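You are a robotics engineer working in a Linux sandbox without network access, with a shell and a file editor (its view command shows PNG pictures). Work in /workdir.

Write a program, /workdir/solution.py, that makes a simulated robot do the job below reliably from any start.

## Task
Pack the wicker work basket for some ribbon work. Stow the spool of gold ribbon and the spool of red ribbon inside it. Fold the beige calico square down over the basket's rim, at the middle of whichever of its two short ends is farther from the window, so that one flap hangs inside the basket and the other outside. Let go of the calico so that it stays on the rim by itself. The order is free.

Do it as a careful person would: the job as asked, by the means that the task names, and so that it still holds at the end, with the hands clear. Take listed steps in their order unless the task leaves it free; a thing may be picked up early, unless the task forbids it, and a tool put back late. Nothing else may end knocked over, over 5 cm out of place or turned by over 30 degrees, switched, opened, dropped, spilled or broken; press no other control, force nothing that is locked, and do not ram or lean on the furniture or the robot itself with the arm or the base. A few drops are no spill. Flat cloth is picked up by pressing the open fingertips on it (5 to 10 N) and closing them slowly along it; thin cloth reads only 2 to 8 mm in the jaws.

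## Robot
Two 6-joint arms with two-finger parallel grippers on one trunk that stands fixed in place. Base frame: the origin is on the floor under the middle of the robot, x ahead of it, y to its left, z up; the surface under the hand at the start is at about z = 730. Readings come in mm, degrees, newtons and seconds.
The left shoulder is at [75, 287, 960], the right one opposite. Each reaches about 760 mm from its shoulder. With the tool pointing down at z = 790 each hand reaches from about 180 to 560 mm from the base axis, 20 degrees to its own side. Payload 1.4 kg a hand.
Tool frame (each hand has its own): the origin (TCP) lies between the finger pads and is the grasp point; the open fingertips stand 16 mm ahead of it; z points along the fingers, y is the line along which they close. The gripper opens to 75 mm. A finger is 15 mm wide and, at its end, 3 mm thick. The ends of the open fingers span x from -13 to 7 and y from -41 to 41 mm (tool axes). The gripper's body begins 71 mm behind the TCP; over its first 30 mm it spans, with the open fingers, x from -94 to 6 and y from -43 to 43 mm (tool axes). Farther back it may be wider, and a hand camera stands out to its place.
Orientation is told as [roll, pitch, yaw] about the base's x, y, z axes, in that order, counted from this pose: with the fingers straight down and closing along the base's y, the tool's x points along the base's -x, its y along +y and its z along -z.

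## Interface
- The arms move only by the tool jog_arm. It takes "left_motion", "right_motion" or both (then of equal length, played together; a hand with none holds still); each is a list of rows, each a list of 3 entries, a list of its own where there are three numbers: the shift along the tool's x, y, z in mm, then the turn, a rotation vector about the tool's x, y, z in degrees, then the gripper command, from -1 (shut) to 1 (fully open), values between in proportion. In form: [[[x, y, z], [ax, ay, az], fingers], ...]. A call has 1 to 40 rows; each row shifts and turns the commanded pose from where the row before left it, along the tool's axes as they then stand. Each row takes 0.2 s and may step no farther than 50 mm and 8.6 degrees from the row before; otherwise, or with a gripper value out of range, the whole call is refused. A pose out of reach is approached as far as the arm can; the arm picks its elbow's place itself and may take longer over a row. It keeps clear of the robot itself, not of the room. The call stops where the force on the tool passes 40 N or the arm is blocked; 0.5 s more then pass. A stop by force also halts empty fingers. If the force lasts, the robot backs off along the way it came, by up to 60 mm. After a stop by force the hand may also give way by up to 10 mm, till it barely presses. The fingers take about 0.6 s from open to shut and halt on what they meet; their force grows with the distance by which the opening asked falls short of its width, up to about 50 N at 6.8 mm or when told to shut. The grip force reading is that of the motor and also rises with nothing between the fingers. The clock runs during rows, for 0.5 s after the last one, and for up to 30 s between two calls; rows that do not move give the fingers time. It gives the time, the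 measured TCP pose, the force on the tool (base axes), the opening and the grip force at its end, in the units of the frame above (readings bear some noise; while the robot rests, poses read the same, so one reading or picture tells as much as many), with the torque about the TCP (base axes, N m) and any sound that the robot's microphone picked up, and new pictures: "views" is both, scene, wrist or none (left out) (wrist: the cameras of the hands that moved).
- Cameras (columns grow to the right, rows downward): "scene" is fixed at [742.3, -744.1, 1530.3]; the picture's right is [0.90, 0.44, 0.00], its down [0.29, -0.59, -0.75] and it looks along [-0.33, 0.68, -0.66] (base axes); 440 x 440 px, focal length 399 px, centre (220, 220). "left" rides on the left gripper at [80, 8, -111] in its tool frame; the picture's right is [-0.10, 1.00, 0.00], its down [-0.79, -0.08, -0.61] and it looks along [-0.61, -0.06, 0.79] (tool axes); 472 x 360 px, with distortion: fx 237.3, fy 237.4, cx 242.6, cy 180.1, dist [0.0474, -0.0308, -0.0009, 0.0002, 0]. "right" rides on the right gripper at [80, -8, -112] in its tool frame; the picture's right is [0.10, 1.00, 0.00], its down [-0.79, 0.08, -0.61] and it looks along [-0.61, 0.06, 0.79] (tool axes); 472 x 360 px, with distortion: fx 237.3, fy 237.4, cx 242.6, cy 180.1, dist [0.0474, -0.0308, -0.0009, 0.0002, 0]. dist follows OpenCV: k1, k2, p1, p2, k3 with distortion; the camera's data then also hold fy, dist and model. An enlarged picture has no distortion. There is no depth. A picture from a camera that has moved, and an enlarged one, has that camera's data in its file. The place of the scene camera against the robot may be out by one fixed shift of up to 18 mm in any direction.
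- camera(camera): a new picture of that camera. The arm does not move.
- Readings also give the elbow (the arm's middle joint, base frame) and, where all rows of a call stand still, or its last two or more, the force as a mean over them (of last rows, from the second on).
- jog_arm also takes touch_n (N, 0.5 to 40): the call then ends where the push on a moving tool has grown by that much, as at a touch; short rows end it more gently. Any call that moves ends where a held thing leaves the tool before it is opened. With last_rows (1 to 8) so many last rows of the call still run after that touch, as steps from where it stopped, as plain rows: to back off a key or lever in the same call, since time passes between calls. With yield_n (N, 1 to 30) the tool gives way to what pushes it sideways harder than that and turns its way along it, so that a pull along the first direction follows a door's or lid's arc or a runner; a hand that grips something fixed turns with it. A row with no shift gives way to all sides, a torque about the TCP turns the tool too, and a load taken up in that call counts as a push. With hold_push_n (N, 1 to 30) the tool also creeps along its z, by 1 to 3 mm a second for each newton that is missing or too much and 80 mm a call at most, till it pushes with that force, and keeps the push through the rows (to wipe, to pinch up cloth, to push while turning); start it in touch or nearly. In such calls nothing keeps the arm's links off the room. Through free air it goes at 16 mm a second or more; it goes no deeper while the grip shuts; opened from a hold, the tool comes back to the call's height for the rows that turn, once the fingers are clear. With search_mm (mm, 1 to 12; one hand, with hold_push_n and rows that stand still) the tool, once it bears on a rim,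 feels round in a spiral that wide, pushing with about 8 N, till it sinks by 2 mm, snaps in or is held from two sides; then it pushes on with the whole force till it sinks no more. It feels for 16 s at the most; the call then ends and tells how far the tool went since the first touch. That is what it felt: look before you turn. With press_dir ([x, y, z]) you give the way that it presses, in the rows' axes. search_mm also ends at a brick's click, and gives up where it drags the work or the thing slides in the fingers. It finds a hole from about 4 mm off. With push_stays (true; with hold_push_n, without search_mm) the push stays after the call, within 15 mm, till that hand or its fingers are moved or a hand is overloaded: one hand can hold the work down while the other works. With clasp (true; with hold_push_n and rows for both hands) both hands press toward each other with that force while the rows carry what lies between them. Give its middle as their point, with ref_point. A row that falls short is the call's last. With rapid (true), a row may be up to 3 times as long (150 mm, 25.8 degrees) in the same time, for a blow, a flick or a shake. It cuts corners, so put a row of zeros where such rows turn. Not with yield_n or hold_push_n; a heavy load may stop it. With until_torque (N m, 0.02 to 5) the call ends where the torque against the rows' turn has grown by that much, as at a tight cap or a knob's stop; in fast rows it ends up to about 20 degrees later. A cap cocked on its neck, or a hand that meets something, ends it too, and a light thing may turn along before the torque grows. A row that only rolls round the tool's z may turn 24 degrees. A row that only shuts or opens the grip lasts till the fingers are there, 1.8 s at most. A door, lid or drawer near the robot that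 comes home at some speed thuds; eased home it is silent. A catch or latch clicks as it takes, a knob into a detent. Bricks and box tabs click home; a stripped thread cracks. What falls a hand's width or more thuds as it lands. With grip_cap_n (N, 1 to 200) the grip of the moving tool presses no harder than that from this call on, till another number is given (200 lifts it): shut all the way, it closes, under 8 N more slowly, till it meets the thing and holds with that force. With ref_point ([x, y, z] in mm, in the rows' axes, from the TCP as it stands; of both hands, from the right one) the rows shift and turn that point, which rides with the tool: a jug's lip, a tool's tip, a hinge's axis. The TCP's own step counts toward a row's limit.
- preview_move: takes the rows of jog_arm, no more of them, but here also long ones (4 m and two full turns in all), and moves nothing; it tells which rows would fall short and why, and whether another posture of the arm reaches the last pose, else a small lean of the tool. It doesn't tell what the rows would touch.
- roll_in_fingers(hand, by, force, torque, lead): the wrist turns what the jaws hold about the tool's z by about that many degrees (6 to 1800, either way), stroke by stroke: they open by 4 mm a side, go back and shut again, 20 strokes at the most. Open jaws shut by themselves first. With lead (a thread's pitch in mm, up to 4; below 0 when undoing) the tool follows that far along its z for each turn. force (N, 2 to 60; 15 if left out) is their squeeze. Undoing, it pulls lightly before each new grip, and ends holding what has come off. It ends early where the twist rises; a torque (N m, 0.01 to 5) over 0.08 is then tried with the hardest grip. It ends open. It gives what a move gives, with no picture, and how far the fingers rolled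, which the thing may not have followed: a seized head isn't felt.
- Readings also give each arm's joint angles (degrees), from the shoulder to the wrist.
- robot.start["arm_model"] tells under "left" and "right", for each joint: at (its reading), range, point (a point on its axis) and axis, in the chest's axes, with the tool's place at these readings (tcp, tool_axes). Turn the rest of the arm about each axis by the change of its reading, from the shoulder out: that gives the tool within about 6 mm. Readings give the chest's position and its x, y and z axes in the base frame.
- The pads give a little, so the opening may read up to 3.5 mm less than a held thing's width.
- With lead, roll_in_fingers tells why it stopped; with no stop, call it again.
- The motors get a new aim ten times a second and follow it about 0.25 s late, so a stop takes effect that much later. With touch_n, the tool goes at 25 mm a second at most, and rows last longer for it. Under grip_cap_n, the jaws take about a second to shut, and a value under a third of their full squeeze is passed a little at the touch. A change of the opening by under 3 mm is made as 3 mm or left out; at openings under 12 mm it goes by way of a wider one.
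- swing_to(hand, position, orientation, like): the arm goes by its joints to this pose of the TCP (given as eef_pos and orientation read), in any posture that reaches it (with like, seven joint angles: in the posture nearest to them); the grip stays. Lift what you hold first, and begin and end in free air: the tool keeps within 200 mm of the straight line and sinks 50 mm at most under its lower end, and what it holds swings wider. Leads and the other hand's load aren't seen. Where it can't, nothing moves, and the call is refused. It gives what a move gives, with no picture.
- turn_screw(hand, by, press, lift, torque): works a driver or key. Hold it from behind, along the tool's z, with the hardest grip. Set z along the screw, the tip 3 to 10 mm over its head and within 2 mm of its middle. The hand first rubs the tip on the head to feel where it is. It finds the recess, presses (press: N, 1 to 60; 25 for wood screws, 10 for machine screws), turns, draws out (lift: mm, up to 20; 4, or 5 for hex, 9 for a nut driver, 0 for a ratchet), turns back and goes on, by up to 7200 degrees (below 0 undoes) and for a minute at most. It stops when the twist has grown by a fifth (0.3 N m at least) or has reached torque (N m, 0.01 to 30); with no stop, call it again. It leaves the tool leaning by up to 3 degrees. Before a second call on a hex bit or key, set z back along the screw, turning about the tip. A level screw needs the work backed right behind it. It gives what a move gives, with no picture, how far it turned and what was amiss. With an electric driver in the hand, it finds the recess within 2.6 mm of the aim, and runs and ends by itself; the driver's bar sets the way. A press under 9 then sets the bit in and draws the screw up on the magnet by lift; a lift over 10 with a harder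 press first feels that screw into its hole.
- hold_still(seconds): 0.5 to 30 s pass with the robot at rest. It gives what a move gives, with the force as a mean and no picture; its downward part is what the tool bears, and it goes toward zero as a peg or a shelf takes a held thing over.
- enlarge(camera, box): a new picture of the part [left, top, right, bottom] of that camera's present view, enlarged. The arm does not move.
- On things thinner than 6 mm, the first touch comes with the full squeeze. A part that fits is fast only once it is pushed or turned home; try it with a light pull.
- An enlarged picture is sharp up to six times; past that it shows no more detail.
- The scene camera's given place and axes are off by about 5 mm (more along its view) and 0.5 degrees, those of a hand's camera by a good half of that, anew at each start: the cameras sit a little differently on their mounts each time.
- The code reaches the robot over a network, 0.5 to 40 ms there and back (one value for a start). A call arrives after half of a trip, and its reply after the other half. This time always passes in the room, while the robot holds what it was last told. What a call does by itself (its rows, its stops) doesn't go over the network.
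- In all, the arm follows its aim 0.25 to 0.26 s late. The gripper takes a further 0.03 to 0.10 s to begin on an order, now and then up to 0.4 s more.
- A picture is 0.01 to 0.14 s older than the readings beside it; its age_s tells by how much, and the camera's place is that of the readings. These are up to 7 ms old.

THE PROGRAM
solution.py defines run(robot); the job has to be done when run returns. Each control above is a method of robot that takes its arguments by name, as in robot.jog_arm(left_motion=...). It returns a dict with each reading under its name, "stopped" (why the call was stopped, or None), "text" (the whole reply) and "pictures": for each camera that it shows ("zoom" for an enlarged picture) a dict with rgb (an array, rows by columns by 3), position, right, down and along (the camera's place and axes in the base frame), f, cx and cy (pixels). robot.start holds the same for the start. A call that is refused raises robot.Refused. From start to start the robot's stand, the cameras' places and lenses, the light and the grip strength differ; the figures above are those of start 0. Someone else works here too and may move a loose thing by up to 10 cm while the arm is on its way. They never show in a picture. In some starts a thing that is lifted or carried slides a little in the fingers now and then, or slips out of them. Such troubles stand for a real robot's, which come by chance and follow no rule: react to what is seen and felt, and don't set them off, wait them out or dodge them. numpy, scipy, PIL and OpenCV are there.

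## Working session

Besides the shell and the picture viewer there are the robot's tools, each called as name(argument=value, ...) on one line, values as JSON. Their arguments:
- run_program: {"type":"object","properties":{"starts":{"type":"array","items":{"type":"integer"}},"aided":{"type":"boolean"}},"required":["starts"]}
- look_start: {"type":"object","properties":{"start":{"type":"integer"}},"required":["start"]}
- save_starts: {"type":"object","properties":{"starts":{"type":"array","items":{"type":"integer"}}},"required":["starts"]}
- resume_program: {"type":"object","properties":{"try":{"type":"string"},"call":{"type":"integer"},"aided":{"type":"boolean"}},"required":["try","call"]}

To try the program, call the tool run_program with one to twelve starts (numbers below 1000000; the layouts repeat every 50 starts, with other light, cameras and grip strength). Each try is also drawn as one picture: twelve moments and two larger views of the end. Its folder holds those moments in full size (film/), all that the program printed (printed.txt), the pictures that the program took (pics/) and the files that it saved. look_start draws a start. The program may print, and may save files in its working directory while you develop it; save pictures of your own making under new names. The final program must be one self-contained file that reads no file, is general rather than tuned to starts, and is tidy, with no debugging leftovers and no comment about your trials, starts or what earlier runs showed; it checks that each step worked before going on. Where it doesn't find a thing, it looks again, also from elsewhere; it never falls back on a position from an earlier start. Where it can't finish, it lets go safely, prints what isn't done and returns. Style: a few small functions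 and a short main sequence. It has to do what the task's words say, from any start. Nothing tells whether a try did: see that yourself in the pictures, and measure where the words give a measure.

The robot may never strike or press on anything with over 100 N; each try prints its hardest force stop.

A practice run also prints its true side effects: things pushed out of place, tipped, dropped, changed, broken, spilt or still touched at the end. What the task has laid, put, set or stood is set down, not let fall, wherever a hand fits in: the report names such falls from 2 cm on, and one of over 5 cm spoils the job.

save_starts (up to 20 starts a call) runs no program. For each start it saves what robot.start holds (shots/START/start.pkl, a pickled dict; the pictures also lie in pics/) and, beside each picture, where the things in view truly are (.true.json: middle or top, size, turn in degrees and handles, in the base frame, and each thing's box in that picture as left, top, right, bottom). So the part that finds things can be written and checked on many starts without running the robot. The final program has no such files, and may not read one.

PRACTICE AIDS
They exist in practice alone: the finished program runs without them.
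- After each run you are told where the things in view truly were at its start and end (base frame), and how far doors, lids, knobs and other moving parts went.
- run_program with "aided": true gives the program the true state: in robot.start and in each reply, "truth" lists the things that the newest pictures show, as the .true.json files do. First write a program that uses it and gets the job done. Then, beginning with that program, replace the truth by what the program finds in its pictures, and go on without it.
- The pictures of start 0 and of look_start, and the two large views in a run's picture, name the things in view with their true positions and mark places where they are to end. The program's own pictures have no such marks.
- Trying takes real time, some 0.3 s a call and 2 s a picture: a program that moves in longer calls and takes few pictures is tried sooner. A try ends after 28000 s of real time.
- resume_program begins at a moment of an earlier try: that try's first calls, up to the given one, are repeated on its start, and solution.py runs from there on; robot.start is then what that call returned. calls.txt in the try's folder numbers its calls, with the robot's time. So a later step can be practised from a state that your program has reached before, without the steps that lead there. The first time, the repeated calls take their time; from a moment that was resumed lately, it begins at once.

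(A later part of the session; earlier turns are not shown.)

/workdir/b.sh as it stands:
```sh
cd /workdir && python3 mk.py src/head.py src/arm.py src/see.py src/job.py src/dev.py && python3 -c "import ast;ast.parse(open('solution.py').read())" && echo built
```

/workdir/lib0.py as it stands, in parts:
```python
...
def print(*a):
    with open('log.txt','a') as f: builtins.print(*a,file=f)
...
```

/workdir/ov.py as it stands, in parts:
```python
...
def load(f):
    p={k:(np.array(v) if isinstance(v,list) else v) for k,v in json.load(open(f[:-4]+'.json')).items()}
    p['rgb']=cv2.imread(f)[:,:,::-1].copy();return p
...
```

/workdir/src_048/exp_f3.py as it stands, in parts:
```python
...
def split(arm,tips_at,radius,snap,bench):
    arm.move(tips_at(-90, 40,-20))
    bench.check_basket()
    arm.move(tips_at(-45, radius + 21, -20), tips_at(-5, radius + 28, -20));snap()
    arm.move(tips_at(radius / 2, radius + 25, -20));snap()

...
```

run_program(starts=[100,101,102,103,104,105,106,107,108,109,110,111])

```text
start 100: the program ran to its end; ended at 230 s after 161 calls; force stops 0; side effects: none; picture: runs/049_start100/film.png
truly, at the start (base frame, mm): ribbon spool middle [606.0, -193.0, 765.0], turned 32.0 degrees; work basket middle [705.0, 60.0, 775.0], turned 0.0 degrees; ribbon spool middle [640.0, -85.0, 765.0], turned -90.0 degrees; calico square middle [410.0, 101.0, 731.0], its own corners [[304.0, 201.0, 731.0], [306.0, 7.0, 732.0], [503.0, 8.0, 733.0], [501.0, 201.0, 732.0]], 100% lying open; woven pouch middle [393.0, -447.0, 747.0]; dotted lining middle [365.0, -578.0, 733.0], its own corners [[267.0, -512.0, 733.0], [368.0, -690.0, 734.0], [453.0, -621.0, 736.0], [373.0, -489.0, 746.0]], 100% lying open; gold strap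 end middle [370.0, -338.0, 732.0]; gold strap middle [484.0, -352.0, 760.0]; woven pouch middle [465.0, -326.0, 748.0]; flowered ribbon end middle [551.0, -517.0, 734.0]; leather tag middle [605.0, 244.0, 731.0], turned -82.0 degrees
truly, at the end (base frame, mm): ribbon spool middle [775.0, 47.0, 775.0], turned 73.0 degrees; work basket middle [705.0, 74.0, 775.0], turned 0.0 degrees; ribbon spool middle [691.0, 89.0, 774.0], turned -35.0 degrees; calico square middle [583.0, 60.0, 784.0], its own corners [[534.0, 150.0, 774.0], [548.0, 17.0, 731.0], [640.0, 3.0, 782.0], [662.0, 131.0, 739.0]], 47% lying open; dotted lining middle [365.0, -578.0, 733.0], its own corners [[267.0, -512.0, 733.0], [368.0, -690.0, 734.0], [453.0, -621.0, 736.0], [373.0, -489.0, 746.0]], 100% lying open; sponge middle [-60.0, 690.0, 816.0]; woven pouch middle [393.0, -447.0, 747.0]; pressing board middle [425.0, 490.0, 741.0], turned -90.0 degrees; gold strap end middle [371.0, -338.0, 732.0]; spray bottle middle [-50.0, 880.0, 935.0], turned -90.0 degrees; gold strap middle [484.0, -352.0, 760.0]; iron heat dial middle [450.0, 840.0, 817.0], turned to 0.0 degrees (shut 0.0, open 270.0); woven pouch middle [465.0, -326.0, 747.0]; flowered ribbon end middle [551.0, -517.0, 734.0]
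truly, parts that move: iron heat dial turns from 0 (shut) to 270 (open) degrees: 0 at the start, 0 to 0 on the way, 0 at the end
done: calico on the rim
done: gold spool in the basket
done: red spool in the basket
done: basket back in its place

start 101: the program ran to its end; ended at 248 s after 171 calls; force stops 0; side effects: none; picture: runs/049_start101/film.png
truly, at the start (base frame, mm): ribbon spool middle [556.0, -143.0, 765.0], turned 32.0 degrees; work basket middle [655.0, 110.0, 775.0], turned 0.0 degrees; ribbon spool middle [590.0, -35.0, 765.0], turned -90.0 degrees; calico square middle [360.0, 151.0, 731.0], its own corners [[254.0, 251.0, 731.0], [256.0, 57.0, 732.0], [453.0, 58.0, 733.0], [451.0, 251.0, 732.0]], 100% lying open; woven pouch middle [343.0, -397.0, 747.0]; dotted lining middle [315.0, -528.0, 733.0], its own corners [[217.0, -462.0, 733.0], [318.0, -640.0, 734.0], [403.0, -571.0, 736.0], [323.0, -439.0, 746.0]], 100% lying open; gold strap end middle [320.0, -288.0, 732.0]; gold strap middle [434.0, -302.0, 760.0]; woven pouch middle [415.0, -276.0, 748.0]; flowered ribbon end middle [501.0, -468.0, 734.0]; flowered ribbon middle [564.0, -483.0, 734.0]; crochet hook middle [510.0, -116.0, 732.0], turned -90.0 degrees; gold ribbon middle [477.0, -158.0, 731.0]; leather tag middle [607.0, 290.0, 731.0], turned -91.0 degrees
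truly, at the end (base frame, mm): ribbon spool middle [654.0, 70.0, 773.0], turned 74.0 degrees; work basket middle [638.0, 108.0, 775.0], turned 7.0 degrees; ribbon spool middle [602.0, 115.0, 773.0], turned -32.0 degrees; calico square middle [495.0, 91.0, 782.0], its own corners [[481.0, 110.0, 731.0], [455.0, 23.0, 732.0], [511.0, 56.0, 767.0], [501.0, 169.0, 778.0]], 26% lying open; dotted lining middle [315.0, -528.0, 733.0], its own corners [[217.0, -462.0, 733.0], [318.0, -640.0, 734.0], [403.0, -571.0, 736.0], [323.0, -439.0, 746.0]], 100% lying open; pressing board middle [375.0, 540.0, 741.0], turned -90.0 degrees; woven pouch middle [343.0, -397.0, 747.0]; gold strap end middle [320.0, -288.0, 732.0]; gold strap middle [434.0, -302.0, 760.0]; woven pouch middle [415.0, -276.0, 747.0]; iron heat dial middle [400.0, 890.0, 817.0], turned to 0.0 degrees (shut 0.0, open 270.0)
truly, parts that move: iron heat dial turns from 0 (shut) to 270 (open) degrees: 0 at the start, 0 to 0 on the way, 0 at the end; eyelet press lever turns from 0 (shut) to 40 (open) degrees: -0 at the start, -0 to -0 on the way, -0 at the end
done: calico on the rim
done: gold spool in the basket
done: red spool in the basket
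done: basket back in its place

start 102: the program ran to its end; ended at 242 s after 177 calls; force stops 0; side effects: none; picture: runs/049_start102/film.png
truly, at the start (base frame, mm): ribbon spool middle [556.0, -193.0, 765.0], turned 32.0 degrees; work basket middle [655.0, 60.0, 775.0], turned 0.0 degrees; ribbon spool middle [590.0, -85.0, 765.0], turned -90.0 degrees; calico square middle [360.0, 101.0, 731.0], its own corners [[254.0, 201.0, 731.0], [256.0, 7.0, 732.0], [453.0, 8.0, 733.0], [451.0, 201.0, 732.0]], 100% lying open; woven pouch middle [343.0, -447.0, 747.0]; dotted lining middle [315.0, -578.0, 733.0], its own corners [[217.0, -512.0, 733.0], [318.0, -690.0, 734.0], [403.0, -621.0, 736.0], [323.0, -489.0, 746.0]], 100% lying open; gold strap end middle [320.0, -338.0, 732.0]; gold strap middle [434.0, -352.0, 760.0]; woven pouch middle [415.0, -326.0, 748.0]; flowered ribbon end middle [501.0, -518.0, 734.0]; flowered ribbon middle [564.0, -533.0, 734.0]; leather tag middle [555.0, 244.0, 731.0], turned -82.0 degrees; gold ribbon middle [477.0, -208.0, 731.0]; crochet hook middle [510.0, -166.0, 732.0], turned -90.0 degrees
truly, at the end (base frame, mm): ribbon spool middle [719.0, 33.0, 774.0], turned 52.0 degrees; work basket middle [650.0, 60.0, 775.0], turned -4.0 degrees; ribbon spool middle [641.0, 104.0, 774.0], turned -54.0 degrees; calico square middle [514.0, 85.0, 788.0], its own corners [[502.0, 135.0, 746.0], [467.0, 67.0, 732.0], [532.0, -16.0, 778.0], [534.0, 140.0, 738.0]], 29% lying open; dotted lining middle [315.0, -578.0, 733.0], its own corners [[217.0, -512.0, 733.0], [318.0, -690.0, 734.0], [403.0, -621.0, 736.0], [323.0, -489.0, 746.0]], 100% lying open; woven pouch middle [343.0, -447.0, 747.0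]; pressing board middle [375.0, 490.0, 741.0], turned -90.0 degrees; gold strap end middle [320.0, -338.0, 732.0]; gold strap middle [434.0, -352.0, 760.0]; woven pouch middle [415.0, -326.0, 747.0]; flowered ribbon end middle [501.0, -518.0, 734.0]
truly, parts that move: eyelet press lever turns from 0 (shut) to 40 (open) degrees: -0 at the start, -0 to -0 on the way, -0 at the end
done: calico on the rim
done: gold spool in the basket
done: red spool in the basket
done: basket back in its place

start 103: the program ran to its end; ended at 227 s after 166 calls; force stops 0; side effects: none; picture: runs/049_start103/film.png
truly, at the start (base frame, mm): ribbon spool middle [506.0, -93.0, 765.0], turned 32.0 degrees; work basket middle [605.0, 160.0, 775.0], turned 0.0 degrees; ribbon spool middle [540.0, 15.0, 765.0], turned -90.0 degrees; calico square middle [310.0, 201.0, 731.0], its own corners [[204.0, 301.0, 731.0], [206.0, 107.0, 732.0], [403.0, 108.0, 733.0], [401.0, 301.0, 732.0]], 100% lying open; woven pouch middle [293.0, -347.0, 747.0]; dotted lining middle [265.0, -478.0, 733.0], its own corners [[167.0, -412.0, 733.0], [268.0, -590.0, 734.0], [353.0, -521.0, 736.0], [273.0, -389.0, 746.0]], 100% lying open; gold strap middle [384.0, -252.0, 760.0]; flowered ribbon end middle [451.0, -418.0, 734.0]; gold strap end middle [270.0, -238.0, 732.0]; woven pouch middle [365.0, -226.0, 748.0]; leather tag middle [505.0, 344.0, 731.0], turned -82.0 degrees; flowered ribbon middle [514.0, -433.0, 734.0]; leather tag middle [557.0, 340.0, 731.0], turned -91.0 degrees; binder clip arm middle [534.0, -584.0, 741.0], turned to -0.0 degrees (shut 0.0, open 34.0); leather tag middle [599.0, 336.0, 731.0], turned -100.0 degrees; sparkly teal yarn hank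 middle [594.0, -276.0, 734.0]
truly, at the end (base frame, mm): ribbon spool middle [647.0, 135.0, 774.0], turned 75.0 degrees; work basket middle [593.0, 159.0, 775.0], turned 1.0 degrees; ribbon spool middle [528.0, 132.0, 773.0], turned -65.0 degrees; calico square middle [440.0, 168.0, 779.0], its own corners [[436.0, 275.0, 731.0], [402.0, 108.0, 731.0], [454.0, 182.0, 815.0], [470.0, 230.0, 747.0]], 31% lying open; dotted lining middle [265.0, -478.0, 733.0], its own corners [[167.0, -412.0, 733.0], [268.0, -590.0, 734.0], [353.0, -521.0, 736.0], [273.0, -389.0, 746.0]], 100% lying open; pressing board middle [325.0, 590.0, 741.0], turned -90.0 degrees; woven pouch middle [293.0, -347.0, 747.0]; flowered ribbon end middle [451.0, -417.0, 734.0]; gold strap end middle [270.0, -238.0, 732.0]; gold strap middle [384.0, -252.0, 760.0]; binder clip arm middle [534.0, -584.0, 741.0], turned to -0.0 degrees (shut 0.0, open 34.0); flowered ribbon middle [514.0, -433.0, 734.0]; leather tag middle [505.0, 344.0, 731.0], turned -82.0 degrees; woven pouch middle [365.0, -226.0, 747.0]; unfinished pouch middle [507.0, -740.0, 742.0]
truly, parts that move: binder clip arm turns from 0 (shut) to 34 (open) degrees: -0 at the start, -0 to -0 on the way, -0 at the end; eyelet press lever turns from 0 (shut) to 40 (open) degrees: -0 at the start, -0 to -0 on the way, -0 at the end
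done: calico on the rim
done: gold spool in the basket
done: red spool in the basket
done: basket back in its place

start 104: the program ran to its end; ended at 254 s after 178 calls; force stops 0; side effects: none; picture: runs/049_start104/film.png
truly, at the start (base frame, mm): ribbon spool middle [606.0, -143.0, 765.0], turned 32.0 degrees; work basket middle [705.0, 110.0, 775.0], turned 0.0 degrees; ribbon spool middle [640.0, -35.0, 765.0], turned -90.0 degrees; calico square middle [410.0, 151.0, 731.0], its own corners [[304.0, 251.0, 731.0], [306.0, 57.0, 732.0], [503.0, 58.0, 733.0], [501.0, 251.0, 732.0]], 100% lying open; woven pouch middle [393.0, -397.0, 747.0]; dotted lining middle [365.0, -528.0, 733.0], its own corners [[267.0, -462.0, 733.0], [368.0, -640.0, 734.0], [453.0, -571.0, 736.0], [373.0, -439.0, 746.0]], 100% lying open; gold strap end middle [370.0, -288.0, 732.0]; gold strap middle [484.0, -302.0, 760.0]; woven pouch middle [465.0, -276.0, 748.0]; flowered ribbon end middle [551.0, -467.0, 734.0]; flowered ribbon middle [614.0, -483.0, 734.0]
truly, at the end (base frame, mm): ribbon spool middle [729.0, 75.0, 774.0], turned 43.0 degrees; work basket middle [701.0, 101.0, 775.0], turned 1.0 degrees; ribbon spool middle [637.0, 86.0, 773.0], turned -79.0 degrees; calico square middle [565.0, 98.0, 780.0], its own corners [[540.0, 182.0, 733.0], [542.0, 25.0, 731.0], [614.0, 18.0, 757.0], [610.0, 178.0, 744.0]], 31% lying open; dotted lining middle [365.0, -528.0, 733.0], its own corners [[267.0, -462.0, 733.0], [368.0, -640.0, 734.0], [453.0, -571.0, 736.0], [373.0, -439.0, 746.0]], 100% lying open; pressing board middle [425.0, 540.0, 741.0], turned -90.0 degrees; woven pouch middle [393.0, -397.0, 747.0]; sponge middle [-60.0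, 740.0, 816.0]; gold strap end middle [371.0, -288.0, 732.0]
done: calico on the rim
done: gold spool in the basket
done: red spool in the basket
done: basket back in its place

start 105: the program ran to its end; ended at 707 s after 465 calls; force stops 0; side effects: none; picture: runs/049_start105/film.png
truly, at the start (base frame, mm): ribbon spool middle [556.0, -93.0, 765.0], turned 32.0 degrees; work basket middle [655.0, 160.0, 775.0], turned 0.0 degrees; ribbon spool middle [590.0, 15.0, 765.0], turned -90.0 degrees; calico square middle [360.0, 201.0, 731.0], its own corners [[254.0, 301.0, 731.0], [256.0, 107.0, 732.0], [453.0, 108.0, 733.0], [451.0, 301.0, 732.0]], 100% lying open; woven pouch middle [343.0, -347.0, 747.0]; dotted lining middle [315.0, -478.0, 733.0], its own corners [[217.0, -412.0, 733.0], [318.0, -590.0, 734.0], [403.0, -521.0, 736.0], [323.0, -389.0, 746.0]], 100% lying open; gold strap end middle [320.0, -238.0, 732.0]; gold strap middle [434.0, -252.0, 760.0]; flowered ribbon end middle [501.0, -418.0, 734.0]; woven pouch middle [415.0, -226.0, 748.0]; flowered ribbon middle [564.0, -433.0, 734.0]; leather tag middle [555.0, 344.0, 731.0], turned -82.0 degrees
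truly, at the end (base frame, mm): ribbon spool middle [556.0, -93.0, 765.0], turned 32.0 degrees; work basket middle [582.0, 155.0, 775.0], turned -6.0 degrees; ribbon spool middle [590.0, 15.0, 765.0], turned -90.0 degrees; calico square middle [449.0, 192.0, 782.0], its own corners [[488.0, 293.0, 759.0], [409.0, 130.0, 732.0], [451.0, 183.0, 773.0], [516.0, 229.0, 741.0]], 28% lying open; dotted lining middle [315.0, -478.0, 733.0], its own corners [[217.0, -412.0, 733.0], [318.0, -590.0, 734.0], [403.0, -521.0, 736.0], [323.0, -389.0, 746.0]], 100% lying open; pressing board middle [375.0, 590.0, 741.0], turned -90.0 degrees; woven pouch middle [343.0, -347.0, 747.0]; flowered ribbon end middle [501.0, -418.0, 734.0]; gold strap end middle [320.0, -238.0, 732.0]
truly, parts that move: eyelet press ram slides from 0 (shut) to 22 (open) mm: -0 at the start, -0 to -0 on the way, -0 at the end
done: calico on the rim
NOT DONE: gold spool in the basket: the hand has met something
NOT DONE: red spool in the basket: the hand has met something
done: basket back in its place

start 106: the program ran to its end; ended at 207 s after 152 calls; force stops 0; side effects: none; picture: runs/049_start106/film.png
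truly, at the start (base frame, mm): ribbon spool middle [606.0, -193.0, 765.0], turned 32.0 degrees; work basket middle [705.0, 60.0, 775.0], turned 0.0 degrees; ribbon spool middle [640.0, -85.0, 765.0], turned -90.0 degrees; calico square middle [410.0, 101.0, 731.0], its own corners [[304.0, 201.0, 731.0], [306.0, 7.0, 732.0], [503.0, 8.0, 733.0], [501.0, 201.0, 732.0]], 100% lying open; woven pouch middle [393.0, -447.0, 747.0]; dotted lining middle [365.0, -578.0, 733.0], its own corners [[267.0, -512.0, 733.0], [368.0, -690.0, 734.0], [453.0, -621.0, 736.0], [373.0, -489.0, 746.0]], 100% lying open; gold strap end middle [370.0, -338.0, 732.0]; gold strap middle [484.0, -352.0, 760.0]; woven pouch middle [465.0, -326.0, 748.0]; flowered ribbon end middle [551.0, -518.0, 734.0]
truly, at the end (base frame, mm): ribbon spool middle [625.0, 21.0, 773.0], turned 82.0 degrees; work basket middle [679.0, 44.0, 775.0], turned -8.0 degrees; ribbon spool middle [734.0, 33.0, 773.0], turned -68.0 degrees; calico square middle [540.0, 83.0, 784.0], its own corners [[510.0, 147.0, 735.0], [485.0, 29.0, 731.0], [551.0, 80.0, 783.0], [561.0, 136.0, 780.0]], 21% lying open; dotted lining middle [365.0, -578.0, 733.0], its own corners [[267.0, -512.0, 733.0], [368.0, -690.0, 734.0], [453.0, -621.0, 736.0], [373.0, -489.0, 746.0]], 100% lying open; woven pouch middle [393.0, -447.0, 747.0]; pressing board middle [425.0, 490.0, 741.0], turned -90.0 degrees; gold strap end middle [370.0, -338.0, 732.0]; gold strap middle [484.0, -352.0, 760.0]; woven pouch middle [465.0, -326.0, 747.0]; iron heat dial middle [450.0, 840.0, 817.0], turned to 0.0 degrees (shut 0.0, open 270.0)
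truly, parts that move: iron heat dial turns from 0 (shut) to 270 (open) degrees: 0 at the start, 0 to 0 on the way, 0 at the end
done: calico on the rim
done: gold spool in the basket
done: red spool in the basket
done: basket back in its place

start 107: the program ran to its end; ended at 286 s after 188 calls; force stops 0; side effects: none; picture: runs/049_start107/film.png
truly, at the start (base frame, mm): ribbon spool middle [556.0, -143.0, 765.0], turned 32.0 degrees; work basket middle [655.0, 110.0, 775.0], turned 0.0 degrees; ribbon spool middle [590.0, -35.0, 765.0], turned -90.0 degrees; calico square middle [360.0, 151.0, 731.0], its own corners [[254.0, 251.0, 731.0], [256.0, 57.0, 732.0], [453.0, 58.0, 733.0], [451.0, 251.0, 732.0]], 100% lying open; woven pouch middle [343.0, -397.0, 747.0]; dotted lining middle [315.0, -528.0, 733.0], its own corners [[217.0, -462.0, 733.0], [318.0, -640.0, 734.0], [403.0, -571.0, 736.0], [323.0, -439.0, 746.0]], 100% lying open; gold strap end middle [320.0, -288.0, 732.0]; gold strap middle [434.0, -302.0, 760.0]; woven pouch middle [415.0, -276.0, 748.0]; flowered ribbon end middle [501.0, -468.0, 734.0]; flowered ribbon middle [564.0, -483.0, 734.0]; leather tag middle [555.0, 294.0, 731.0], turned -82.0 degrees; leather tag middle [607.0, 290.0, 731.0], turned -91.0 degrees; gold ribbon middle [477.0, -158.0, 731.0]
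truly, at the end (base frame, mm): ribbon spool middle [651.0, 122.0, 773.0], turned 53.0 degrees; work basket middle [645.0, 98.0, 775.0], turned 0.0 degrees; ribbon spool middle [585.0, 73.0, 773.0], turned -67.0 degrees; calico square middle [500.0, 98.0, 784.0], its own corners [[504.0, 150.0, 731.0], [456.0, 49.0, 732.0], [513.0, 75.0, 767.0], [521.0, 172.0, 755.0]], 21% lying open; dotted lining middle [315.0, -528.0, 733.0], its own corners [[217.0, -462.0, 733.0], [318.0, -640.0, 734.0], [403.0, -571.0, 736.0], [323.0, -439.0, 746.0]], 100% lying open; pressing board middle [375.0, 540.0, 741.0], turned -90.0 degrees; woven pouch middle [343.0, -397.0, 747.0]; gold strap end middle [320.0, -288.0, 732.0]; sponge middle [-110.0, 740.0, 816.0]; gold strap middle [434.0, -302.0, 760.0]; woven pouch middle [415.0, -276.0, 747.0]
truly, parts that move: eyelet press lever turns from 0 (shut) to 40 (open) degrees: -0 at the start, -0 to -0 on the way, -0 at the end; iron heat dial turns from 0 (shut) to 270 (open) degrees: 0 at the start, 0 to 0 on the way, 0 at the end
done: calico on the rim
done: gold spool in the basket
done: red spool in the basket
done: basket back in its place

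start 108: the program ran to its end; ended at 280 s after 198 calls; force stops 0; side effects: none; picture: runs/049_start108/film.png
truly, at the start (base frame, mm): ribbon spool middle [556.0, -193.0, 765.0], turned 32.0 degrees; work basket middle [655.0, 60.0, 775.0], turned 0.0 degrees; ribbon spool middle [590.0, -85.0, 765.0], turned -90.0 degrees; calico square middle [360.0, 101.0, 731.0], its own corners [[254.0, 201.0, 731.0], [256.0, 7.0, 732.0], [453.0, 8.0, 733.0], [451.0, 201.0, 732.0]], 100% lying open; woven pouch middle [343.0, -447.0, 747.0]; dotted lining middle [315.0, -578.0, 733.0], its own corners [[217.0, -512.0, 733.0], [318.0, -690.0, 734.0], [403.0, -621.0, 736.0], [323.0, -489.0, 746.0]], 100% lying open; gold strap end middle [320.0, -338.0, 732.0]; gold strap middle [434.0, -352.0, 760.0]; woven pouch middle [415.0, -326.0, 748.0]; flowered ribbon end middle [501.0, -518.0, 734.0]; flowered ribbon middle [564.0, -533.0, 734.0]; gold ribbon middle [477.0, -208.0, 731.0]; leather tag middle [555.0, 244.0, 731.0], turned -82.0 degrees
truly, at the end (base frame, mm): ribbon spool middle [715.0, 33.0, 775.0], turned 63.0 degrees; work basket middle [645.0, 69.0, 775.0], turned -2.0 degrees; ribbon spool middle [584.0, 45.0, 773.0], turned -69.0 degrees; calico square middle [509.0, 89.0, 784.0], its own corners [[495.0, 126.0, 732.0], [482.0, 36.0, 730.0], [518.0, 8.0, 741.0], [519.0, 136.0, 756.0]], 27% lying open; dotted lining middle [315.0, -578.0, 733.0], its own corners [[217.0, -512.0, 733.0], [318.0, -690.0, 734.0], [403.0, -621.0, 736.0], [323.0, -489.0, 746.0]], 100% lying open; woven pouch middle [343.0, -447.0, 747.0]; pressing board middle [375.0, 490.0, 741.0], turned -90.0 degrees; gold strap end middle [320.0, -338.0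, 732.0]; sponge middle [-110.0, 690.0, 816.0]; gold strap middle [434.0, -352.0, 760.0]; iron heat dial middle [400.0, 840.0, 817.0], turned to 0.0 degrees (shut 0.0, open 270.0); woven pouch middle [415.0, -326.0, 747.0]; flowered ribbon end middle [501.0, -518.0, 734.0]; iron middle [385.0, 840.0, 814.0], turned 0.0 degrees; heatproof iron rest middle [385.0, 840.0, 734.0], turned -90.0 degrees; spray bottle middle [-100.0, 880.0, 935.0], turned -90.0 degrees
truly, parts that move: iron heat dial turns from 0 (shut) to 270 (open) degrees: 0 at the start, 0 to 0 on the way, 0 at the end; eyelet press lever turns from 0 (shut) to 40 (open) degrees: -0 at the start, -0 to -0 on the way, -0 at the end; eyelet press ram slides from 0 (shut) to 22 (open) mm: -0 at the start, -0 to -0 on the way, -0 at the end
done: calico on the rim
done: gold spool in the basket
done: red spool in the basket
done: basket back in its place

start 109: the program ran to its end; ended at 204 s after 151 calls; force stops 0; side effects: none; picture: runs/049_start109/film.png
truly, at the start (base frame, mm): ribbon spool middle [506.0, -93.0, 765.0], turned 32.0 degrees; work basket middle [605.0, 160.0, 775.0], turned 0.0 degrees; ribbon spool middle [540.0, 15.0, 765.0], turned -90.0 degrees; calico square middle [310.0, 201.0, 731.0], its own corners [[204.0, 301.0, 731.0], [206.0, 107.0, 732.0], [403.0, 108.0, 733.0], [401.0, 301.0, 732.0]], 100% lying open; woven pouch middle [293.0, -347.0, 747.0]; dotted lining middle [265.0, -478.0, 733.0], its own corners [[167.0, -412.0, 733.0], [268.0, -590.0, 734.0], [353.0, -521.0, 736.0], [273.0, -389.0, 746.0]], 100% lying open; gold strap middle [384.0, -252.0, 760.0]; flowered ribbon end middle [451.0, -418.0, 734.0]; gold strap end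 middle [270.0, -238.0, 732.0]; woven pouch middle [365.0, -226.0, 748.0]; leather tag middle [505.0, 344.0, 731.0], turned -82.0 degrees; flowered ribbon middle [514.0, -433.0, 734.0]; leather tag middle [557.0, 340.0, 731.0], turned -91.0 degrees; leather tag middle [599.0, 336.0, 731.0], turned -100.0 degrees; crochet hook middle [460.0, -66.0, 732.0], turned -90.0 degrees; tiny orange yarn hank middle [581.0, -276.0, 733.0]
truly, at the end (base frame, mm): ribbon spool middle [631.0, 160.0, 774.0], turned 81.0 degrees; work basket middle [599.0, 156.0, 775.0], turned 2.0 degrees; ribbon spool middle [543.0, 135.0, 773.0], turned -68.0 degrees; calico square middle [457.0, 157.0, 780.0], its own corners [[454.0, 227.0, 731.0], [420.0, 87.0, 732.0], [469.0, 106.0, 756.0], [475.0, 223.0, 738.0]], 24% lying open; dotted lining middle [265.0, -478.0, 733.0], its own corners [[167.0, -412.0, 733.0], [268.0, -590.0, 734.0], [353.0, -521.0, 736.0], [273.0, -389.0, 746.0]], 100% lying open; pressing board middle [325.0, 590.0, 741.0], turned -90.0 degrees; woven pouch middle [293.0, -347.0, 747.0]; flowered ribbon end middle [451.0, -417.0, 734.0]; gold strap end middle [270.0, -238.0, 732.0]; gold strap middle [384.0, -252.0, 760.0]; binder clip arm middle [534.0, -584.0, 741.0], turned to -0.0 degrees (shut 0.0, open 34.0); flowered ribbon middle [514.0, -433.0, 734.0]; leather tag middle [505.0, 344.0, 731.0], turned -82.0 degrees; unfinished pouch middle [507.0, -740.0, 742.0]
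truly, parts that move: eyelet press lever turns from 0 (shut) to 40 (open) degrees: -0 at the start, -0 to -0 on the way, -0 at the end; eyelet press ram slides from 0 (shut) to 22 (open) mm: -0 at the start, -0 to -0 on the way, -0 at the end; binder clip arm turns from 0 (shut) to 34 (open) degrees: -0 at the start, -0 to -0 on the way, -0 at the end
done: calico on the rim
done: gold spool in the basket
done: red spool in the basket
done: basket back in its place

start 110: the program ran to its end; ended at 239 s after 165 calls; force stops 0; side effects: none; picture: runs/049_start110/film.png
truly, at the start (base frame, mm): ribbon spool middle [606.0, -143.0, 765.0], turned 32.0 degrees; work basket middle [705.0, 110.0, 775.0], turned 0.0 degrees; ribbon spool middle [640.0, -35.0, 765.0], turned -90.0 degrees; calico square middle [410.0, 151.0, 731.0], its own corners [[304.0, 251.0, 731.0], [306.0, 57.0, 732.0], [503.0, 58.0, 733.0], [501.0, 251.0, 732.0]], 100% lying open; woven pouch middle [393.0, -397.0, 747.0]; dotted lining middle [365.0, -528.0, 733.0], its own corners [[267.0, -462.0, 733.0], [368.0, -640.0, 734.0], [453.0, -571.0, 736.0], [373.0, -439.0, 746.0]], 100% lying open; gold strap end middle [370.0, -288.0, 732.0]; gold strap middle [484.0, -302.0, 760.0]; woven pouch middle [465.0, -276.0, 748.0]; flowered ribbon end middle [551.0, -468.0, 734.0]; leather tag middle [605.0, 294.0, 731.0], turned -82.0 degrees; flowered ribbon middle [614.0, -483.0, 734.0]
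truly, at the end (base frame, mm): ribbon spool middle [720.0, 58.0, 773.0], turned 64.0 degrees; work basket middle [700.0, 82.0, 775.0], turned -1.0 degrees; ribbon spool middle [683.0, 118.0, 774.0], turned -28.0 degrees; calico square middle [553.0, 95.0, 780.0], its own corners [[555.0, 196.0, 731.0], [490.0, 54.0, 732.0], [557.0, 107.0, 822.0], [589.0, 143.0, 738.0]], 24% lying open; dotted lining middle [365.0, -528.0, 733.0], its own corners [[267.0, -462.0, 733.0], [368.0, -640.0, 734.0], [453.0, -571.0, 736.0], [373.0, -439.0, 746.0]], 100% lying open; pressing board middle [425.0, 540.0, 741.0], turned -90.0 degrees; woven pouch middle [393.0, -397.0, 747.0]; sponge middle [-60.0, 740.0, 816.0]; gold strap end middle [370.0, -288.0, 732.0]; gold strap middle [484.0, -302.0, 760.0]
done: calico on the rim
done: gold spool in the basket
done: red spool in the basket
done: basket back in its place

start 111: the program ran to its end; ended at 284 s after 203 calls; force stops 0; side effects: none; picture: runs/049_start111/film.png
truly, at the start (base frame, mm): ribbon spool middle [556.0, -93.0, 765.0], turned 32.0 degrees; work basket middle [655.0, 160.0, 775.0], turned 0.0 degrees; ribbon spool middle [590.0, 15.0, 765.0], turned -90.0 degrees; calico square middle [360.0, 201.0, 731.0], its own corners [[254.0, 301.0, 731.0], [256.0, 107.0, 732.0], [453.0, 108.0, 733.0], [451.0, 301.0, 732.0]], 100% lying open; dotted lining middle [315.0, -478.0, 733.0], its own corners [[217.0, -412.0, 733.0], [318.0, -590.0, 734.0], [403.0, -521.0, 736.0], [323.0, -389.0, 746.0]], 100% lying open; woven pouch middle [343.0, -347.0, 747.0]; gold strap end middle [320.0, -238.0, 732.0]; gold strap middle [434.0, -252.0, 760.0]; flowered ribbon end middle [501.0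, -418.0, 734.0]; woven pouch middle [415.0, -226.0, 748.0]; flowered ribbon middle [564.0, -433.0, 734.0]; leather tag middle [555.0, 344.0, 731.0], turned -82.0 degrees; crochet hook middle [510.0, -66.0, 732.0], turned -90.0 degrees; gold ribbon middle [477.0, -108.0, 731.0]
truly, at the end (base frame, mm): ribbon spool middle [744.0, 126.0, 774.0], turned 88.0 degrees; work basket middle [665.0, 139.0, 775.0], turned -7.0 degrees; ribbon spool middle [597.0, 127.0, 773.0], turned -45.0 degrees; calico square middle [525.0, 147.0, 784.0], its own corners [[522.0, 151.0, 732.0], [491.0, 89.0, 731.0], [565.0, 70.0, 751.0], [548.0, 229.0, 764.0]], 25% lying open; dotted lining middle [315.0, -478.0, 733.0], its own corners [[217.0, -412.0, 733.0], [318.0, -590.0, 734.0], [403.0, -521.0, 736.0], [323.0, -389.0, 746.0]], 100% lying open; pressing board middle [375.0, 590.0, 741.0], turned -90.0 degrees; woven pouch middle [343.0, -347.0, 747.0]; flowered ribbon end middle [501.0, -418.0, 734.0]; sponge middle [-110.0, 790.0, 816.0]; gold strap end middle [320.0, -238.0, 732.0]
truly, parts that move: eyelet press ram slides from 0 (shut) to 22 (open) mm: -0 at the start, -0 to -0 on the way, -0 at the end; eyelet press lever turns from 0 (shut) to 40 (open) degrees: -0 at the start, -0 to -0 on the way, -0 at the end
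done: calico on the rim
done: gold spool in the basket
done: red spool in the basket
done: basket back in its place
```

View /workdir/runs/049_start105/film.png

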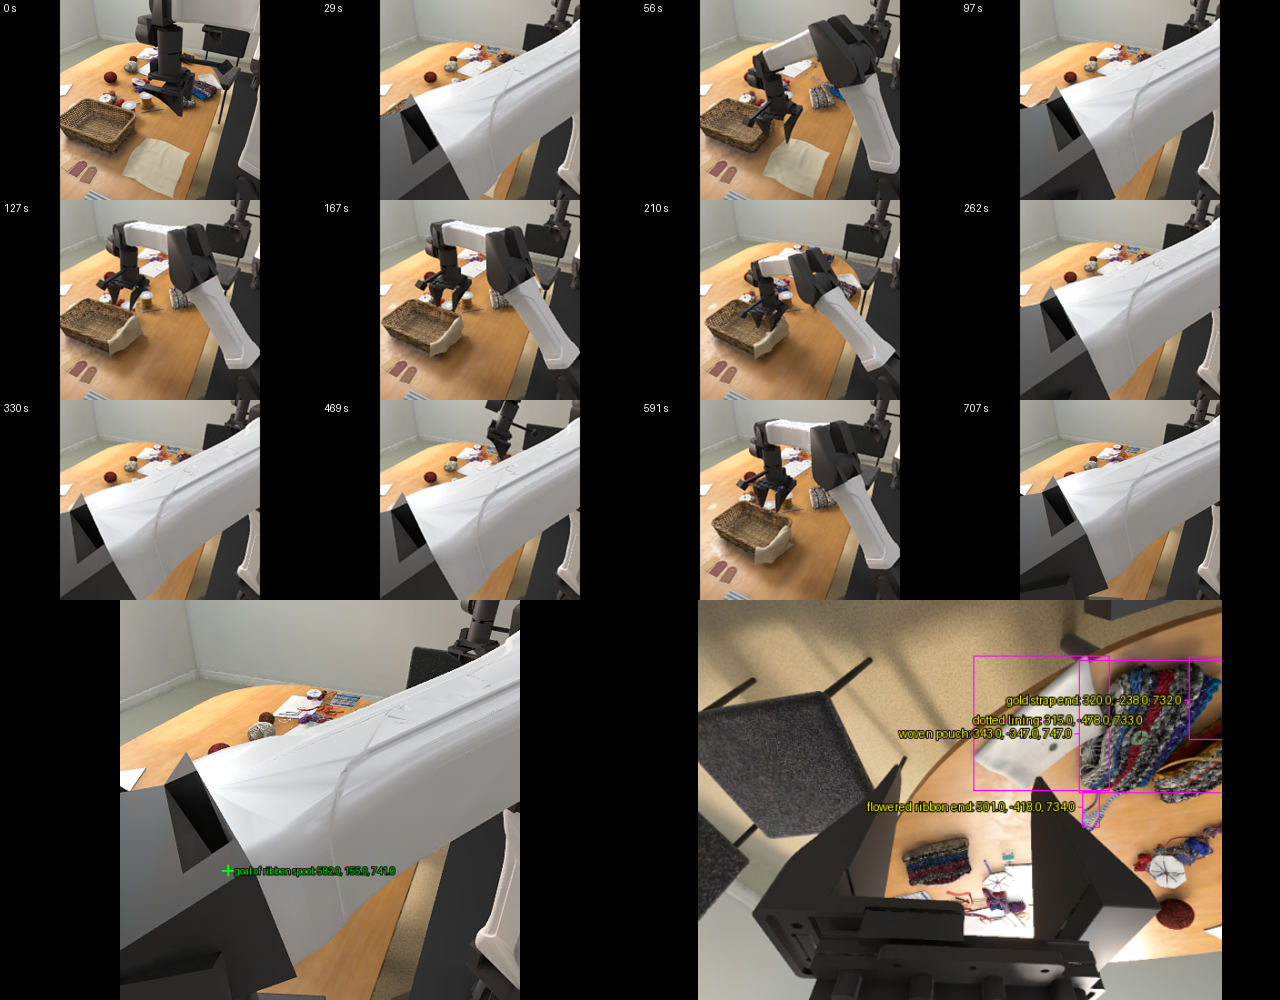

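```bash
cd /workdir; ls runs/049_start105/pics | head -8; ls runs/049_start105/pics | wc -l; cat runs/049_start105/pics/$(ls runs/049_start105/pics | grep json | sed -n 5p); bash b.sh
```

```text
000_left.json
000_left.png
000_right.json
000_right.png
000_scene.json
000_scene.png
003_zoom.json
003_zoom.png
406
{"position": [160.1, 609.8, 1342.9], "right": [-0.9106, -0.4132, 0.0], "down": [-0.2395, 0.5279, -0.8148], "along": [0.3367, -0.742, -0.5797], "f": 1202.4, "cx": 368.6, "cy": 382.9, "age_s": 0.075}built
```

run_program(starts=[105], aided=true)

```text
start 105: the program ran to its end; ended at 709 s after 459 calls; force stops 0; side effects: none; picture: runs/050_start105/film.png
truly, at the start (base frame, mm): ribbon spool middle [556.0, -93.0, 765.0], turned 32.0 degrees; work basket middle [655.0, 160.0, 775.0], turned 0.0 degrees; ribbon spool middle [590.0, 15.0, 765.0], turned -90.0 degrees; calico square middle [360.0, 201.0, 731.0], its own corners [[254.0, 301.0, 731.0], [256.0, 107.0, 732.0], [453.0, 108.0, 733.0], [451.0, 301.0, 732.0]], 100% lying open; woven pouch middle [343.0, -347.0, 747.0]; dotted lining middle [315.0, -478.0, 733.0], its own corners [[217.0, -412.0, 733.0], [318.0, -590.0, 734.0], [403.0, -521.0, 736.0], [323.0, -389.0, 746.0]], 100% lying open; gold strap end middle [320.0, -238.0, 732.0]; gold strap middle [434.0, -252.0, 760.0]; flowered ribbon end middle [501.0, -418.0, 734.0]; woven pouch middle [415.0, -226.0, 748.0]; flowered ribbon middle [564.0, -433.0, 734.0]; leather tag middle [555.0, 344.0, 731.0], turned -82.0 degrees
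truly, at the end (base frame, mm): ribbon spool middle [556.0, -93.0, 765.0], turned 32.0 degrees; work basket middle [594.0, 155.0, 775.0], turned -6.0 degrees; ribbon spool middle [590.0, 15.0, 765.0], turned -90.0 degrees; calico square middle [461.0, 185.0, 784.0], its own corners [[472.0, 284.0, 760.0], [421.0, 130.0, 731.0], [463.0, 180.0, 769.0], [530.0, 232.0, 741.0]], 31% lying open; dotted lining middle [315.0, -478.0, 733.0], its own corners [[217.0, -412.0, 733.0], [318.0, -590.0, 734.0], [403.0, -521.0, 736.0], [323.0, -389.0, 746.0]], 100% lying open; pressing board middle [375.0, 590.0, 741.0], turned -90.0 degrees; woven pouch middle [343.0, -347.0, 747.0]; flowered ribbon end middle [501.0, -418.0, 734.0]; gold strap end middle [320.0, -238.0, 732.0]
truly, parts that move: eyelet press ram slides from 0 (shut) to 22 (open) mm: -0 at the start, -0 to -0 on the way, -0 at the end
done: calico on the rim
NOT DONE: gold spool in the basket: the hand has met something
NOT DONE: red spool in the basket: the hand has met something
done: basket back in its place
```

```bash
cd /workdir && cat > cams.py <<'E'
import glob,json,pickle,numpy as np,re,os
def cams():
    C={}
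    for f in glob.glob('shots/*/start.pkl'):
        p=pickle.load(open(f,'rb'))['pictures']['scene'];C[int(f.split('/')[1])]=p
    for f in glob.glob('runs/*/pics/000_scene.json'):
        s=int(f.split('start')[1].split('/')[0])
        if s not in C: C[s]={k:np.array(v) for k,v in json.load(open(f)).items()}
    return C
if __name__=='__main__':
    C=cams();R=[]
    for s,p in C.items():
        d=np.array(p['position'])-[560,50,760]
        R.append((round(np.degrees(np.arctan2(d[1],d[0]))),round(np.degrees(np.arctan2(d[2],np.hypot(*d[:2])))),round(np.linalg.norm(d)),s))
    R.sort();print(len(R));print(' '.join(f'{s}:{a}/{e}/{r}' for a,e,r,s in R))
    m=pickle.load(open('shots/0/start.pkl','rb'))['arm_model']
    print(json.dumps(m['left'],default=lambda a:np.round(a,1).tolist())[:1500])
E
python3 cams.py; grep -c . runs/050_start105/log.txt; grep -B14 -m2 "met something" runs/050_start105/log.txt | cut -c1-200
```

```text
94
106:-129/51/1125 70:-126/49/1149 49:-126/50/1101 80:-125/50/1129 32:-123/50/1114 109:-119/53/1110 66:-117/50/1462 13:-116/50/1127 79:-115/49/1100 15:-115/51/1109 43:-109/54/1094 26:-108/45/1152 14:-107/50/1152 4:-102/46/1469 68:-102/49/1142 103:-101/45/1082 72:-99/46/1116 27:-99/49/1081 76:-98/45/1141 44:-98/47/1077 64:-97/44/1146 110:-94/41/1458 56:-93/36/1138 10:-93/41/1108 61:-93/46/1080 36:-93/47/1138 111:-92/51/1081 58:-92/51/1132 101:-90/41/1103 78:-90/41/1111 28:-89/49/1110 5:-88/37/1062 45:-88/41/1108 77:-88/51/1414 7:-87/43/1097 100:-85/32/1124 59:-85/34/1038 24:-85/47/1128 34:-82/37/1049 108:-82/44/1119 71:-82/54/1045 38:-81/52/1099 73:-80/38/1399 9:-80/45/1394 2:-80/49/1117 0:-77/43/1121 6:-75/40/1118 74:-75/42/1118 20:-74/43/1099 46:-74/48/1397 29:-74/51/1049 19:-72/44/1063 30:-70/40/1061 104:-68/33/1071 18:-68/46/1106 51:-67/49/1058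 17:-67/51/1394 50:-66/38/1097 1:-66/56/1058 37:-62/36/1326 41:-62/44/1339 54:-62/51/1075 63:-60/45/1392 48:-55/38/981 60:-54/50/1056 69:-51/38/1355 39:-50/44/988 3:-47/40/925 53:-47/40/927 11:-47/42/1335 55:-47/45/1341 75:-43/56/1005 35:-42/46/988 107:-40/55/999 8:-38/40/980 67:-29/46/944 57:-28/42/939 52:-17/43/1284 16:-4/42/920 62:3/47/1276 81:5/52/886 40:13/45/840 31:13/56/888 21:33/56/850 23:41/57/886 22:43/49/861 102:44/49/810 42:49/62/912 25:56/59/874 65:63/58/867 47:68/58/889 12:82/55/851 33:91/58/889 105:126/40/902
{"at": [40.9, 10.78, 0.0, 85.89, 84.04, 90.42, 40.6], "range": [[-148.0, 173.0], [-88.0, 118.0], [0.0, 0.0], [2.0, 175.0], [-88.0, 88.0], [2.0, 178.0], [-118.0, 118.0]], "point": [[60.0, 300.0, -40.9], [75.1, 286.9, 0.0], [75.1, 286.9, 0.0], [112.4, 254.5, 259.3], [301.7, 90.7, 290.5], [330.8, 65.4, 216.0], [300.8, 91.8, 181.2]], "axis": [[0.0, 0.0, -1.0], [0.6547, 0.7559, 0.0], [0.0, 0.0, 0.0], [0.6547, 0.7559, 0.0], [0.6547, 0.7559, 0.0], [0.7558, -0.6546, -0.0123], [0.0045, -0.0136, 0.9999]], "slides": [false, false, false, false, false, false, false], "tcp": [256.2, 93.8, 50.4], "tool_axes": [[-1.0, 0.0052, 0.0046], [0.0052, 0.9999, 0.0136], [-0.0045, 0.0136, -0.9999]]}
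692
161 move<travel<overview<search l t 238.9 n 13 [478.5, 195.4, 1025.2] [0.0, -31.4, -14.5] F [-7.7, 2.5, -4.3] w 75.0 0.1 q [13, 16, 0, 78, 54, 89, 0]  
162    pic 70 left picture<overview<search<find_basket<stow_spool
      = basket_in [] [0.658, [634.2, 144.2, 820.0], (634, 144, 'yaw', -6.3)]
163 move<travel<overview<search l t 239.9 n 1 [476.0, 187.8, 1021.1] [0.1, -27.8, -14.7] F [-9.1, 2.6, -5.5] w 75.0 0.1 q [15, 19, 0, 73, 58, 90, 0]  
164    pic 71 left picture<overview<search<find_basket<stow_spool
      = basket_in [] [0.673, [629.2, 143.2, 820.0], (629, 143, 'yaw', -7.2)]
165 move<travel<park<search l t 243.2 n 13 [193.2, 545.0, 1001.2] [0.1, -0.2, 19.7] F [0.0, -1.6, -1.0] w 75.0 0.0 q [-56, 8, 0, 90, 80, 89, -36]  
      = place_for_packing ['gold'] (439, 166, 'yaw', -0.0)
166 move<travel<slide_basket<bring_basket l t 251.4 n 16 [482.3, 165.6, 937.5] [0.2, -0.5, -96.8] F [-1.1, 2.0, 0.0] w 64.1 0.1 q [23, 43, 0, 54, 81, 89, -73]  
167 move<arrive<slide_basket<bring_basket l t 252.9 n 5 [484.7, 162.1, 866.8] [-0.1, -0.3, -97.1] F [0.3, 0.2, 2.6] w 64.1 0.0 q [23, 45, 0, 67, 67, 89, -73]  
168    pic 72 scene scene<bare_share<_bs2<check_basket<slide_basket
      = bare 0.019
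169 move<arrive<slide_basket<bring_basket l t 254.7 n 6 [485.4, 163.1, 833.8] [0.3, 0.9, -97.4] F [6.5, -3.1, 14.1] w 64.1 0.8 q [23, 47, 0, 72, 60, 90, -73]  
170 move<arrive<slide_basket<bring_basket l t 256.0 n 4 [483.6, 163.7, 831.2] [0.3, 1.5, -97.5] F [-0.7, -0.8, 21.1] w 64.2 1.0 q [23, 47, 0, 72, 60, 91, -73]  
TROUBLE the hand has met something
--
182 move<travel<overview<search l t 272.9 n 13 [472.4, 188.2, 1021.7] [-0.5, -26.8, -15.5] F [-9.1, 2.5, -4.8] w 75.0 0.0 q [14, 20, 0, 72, 60, 89, 0]  
183    pic 79 left picture<overview<search<find_basket<stow_spool
      = basket_in [] [0.682, [629.0, 143.6, 820.0], (629, 143, 'yaw', -7.1)]
184 move<travel<overview<search l t 273.9 n 1 [475.3, 186.8, 1019.2] [0.2, -26.5, -15.4] F [-5.4, 2.6, -2.7] w 75.0 0.1 q [15, 21, 0, 71, 60, 90, 0]  
185    pic 80 left picture<overview<search<find_basket<stow_spool
      = basket_in [] [0.671, [628.6, 143.5, 820.0], (628, 143, 'yaw', -6.7)]
186 move<travel<park<search l t 277.2 n 13 [191.0, 542.5, 1000.7] [0.1, -0.1, 20.2] F [-4.2, -6.1, -4.2] w 75.0 0.0 q [-56, 8, 0, 91, 80, 90, -36]  
      = place_for_packing ['red'] (439, 166, 'yaw', -0.0)
187 move<travel<slide_basket<bring_basket l t 285.7 n 16 [480.0, 164.4, 941.1] [0.1, -0.4, -96.4] F [-10.5, 5.0, -3.3] w 64.0 0.0 q [23, 43, 0, 53, 82, 89, -73]  
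188 move<arrive<slide_basket<bring_basket l t 287.4 n 6 [485.0, 161.8, 866.1] [0.0, -0.3, -96.6] F [-2.2, 1.8, 0.3] w 64.0 0.0 q [23, 45, 0, 67, 67, 89, -73]  
189    pic 81 scene scene<bare_share<_bs2<check_basket<slide_basket
      = bare 0.019
190 move<arrive<slide_basket<bring_basket l t 289.2 n 6 [485.3, 161.4, 834.2] [0.9, 1.0, -97.1] F [1.0, -1.0, 12.2] w 64.1 0.4 q [23, 46, 0, 72, 60, 91, -73]  
191 move<arrive<slide_basket<bring_basket l t 290.5 n 4 [485.2, 163.1, 831.9] [0.7, 1.2, -97.0] F [0.0, -1.3, 20.5] w 64.2 0.7 q [23, 46, 0, 72, 60, 91, -73]  
TROUBLE the hand has met something
```

save_starts(starts=[105,1000,1001,1002,1003,1004,1005,1006,1007,1008,1009,1010,1011,1012,1013,1014,1015,1016,1017,1018])

```text
shots/105: start.pkl, pics/000_scene.true.json, pics/000_right.true.json, pics/000_left.true.json
shots/1000: start.pkl, pics/000_scene.true.json, pics/000_right.true.json, pics/000_left.true.json
shots/1001: start.pkl, pics/000_scene.true.json, pics/000_right.true.json, pics/000_left.true.json
shots/1002: start.pkl, pics/000_scene.true.json, pics/000_right.true.json, pics/000_left.true.json
shots/1003: start.pkl, pics/000_scene.true.json, pics/000_right.true.json, pics/000_left.true.json
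shots/1004: start.pkl, pics/000_scene.true.json, pics/000_right.true.json, pics/000_left.true.json
shots/1005: start.pkl, pics/000_scene.true.json, pics/000_right.true.json, pics/000_left.true.json
shots/1006: start.pkl, pics/000_scene.true.json, pics/000_right.true.json, pics/000_left.true.json
shots/1007: start.pkl, pics/000_scene.true.json, pics/000_right.true.json, pics/000_left.true.json
shots/1008: start.pkl, pics/000_scene.true.json, pics/000_right.true.json, pics/000_left.true.json
shots/1009: start.pkl, pics/000_scene.true.json, pics/000_right.true.json, pics/000_left.true.json
shots/1010: start.pkl, pics/000_scene.true.json, pics/000_right.true.json, pics/000_left.true.json
shots/1011: start.pkl, pics/000_scene.true.json, pics/000_right.true.json, pics/000_left.true.json
shots/1012: start.pkl, pics/000_scene.true.json, pics/000_right.true.json, pics/000_left.true.json
shots/1013: start.pkl, pics/000_scene.true.json, pics/000_right.true.json, pics/000_left.true.json
shots/1014: start.pkl, pics/000_scene.true.json, pics/000_right.true.json, pics/000_left.true.json
shots/1015: start.pkl, pics/000_scene.true.json, pics/000_right.true.json, pics/000_left.true.json
shots/1016: start.pkl, pics/000_scene.true.json, pics/000_right.true.json, pics/000_left.true.json
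shots/1017: start.pkl, pics/000_scene.true.json, pics/000_right.true.json, pics/000_left.true.json
shots/1018: start.pkl, pics/000_scene.true.json, pics/000_right.true.json, pics/000_left.true.json
```

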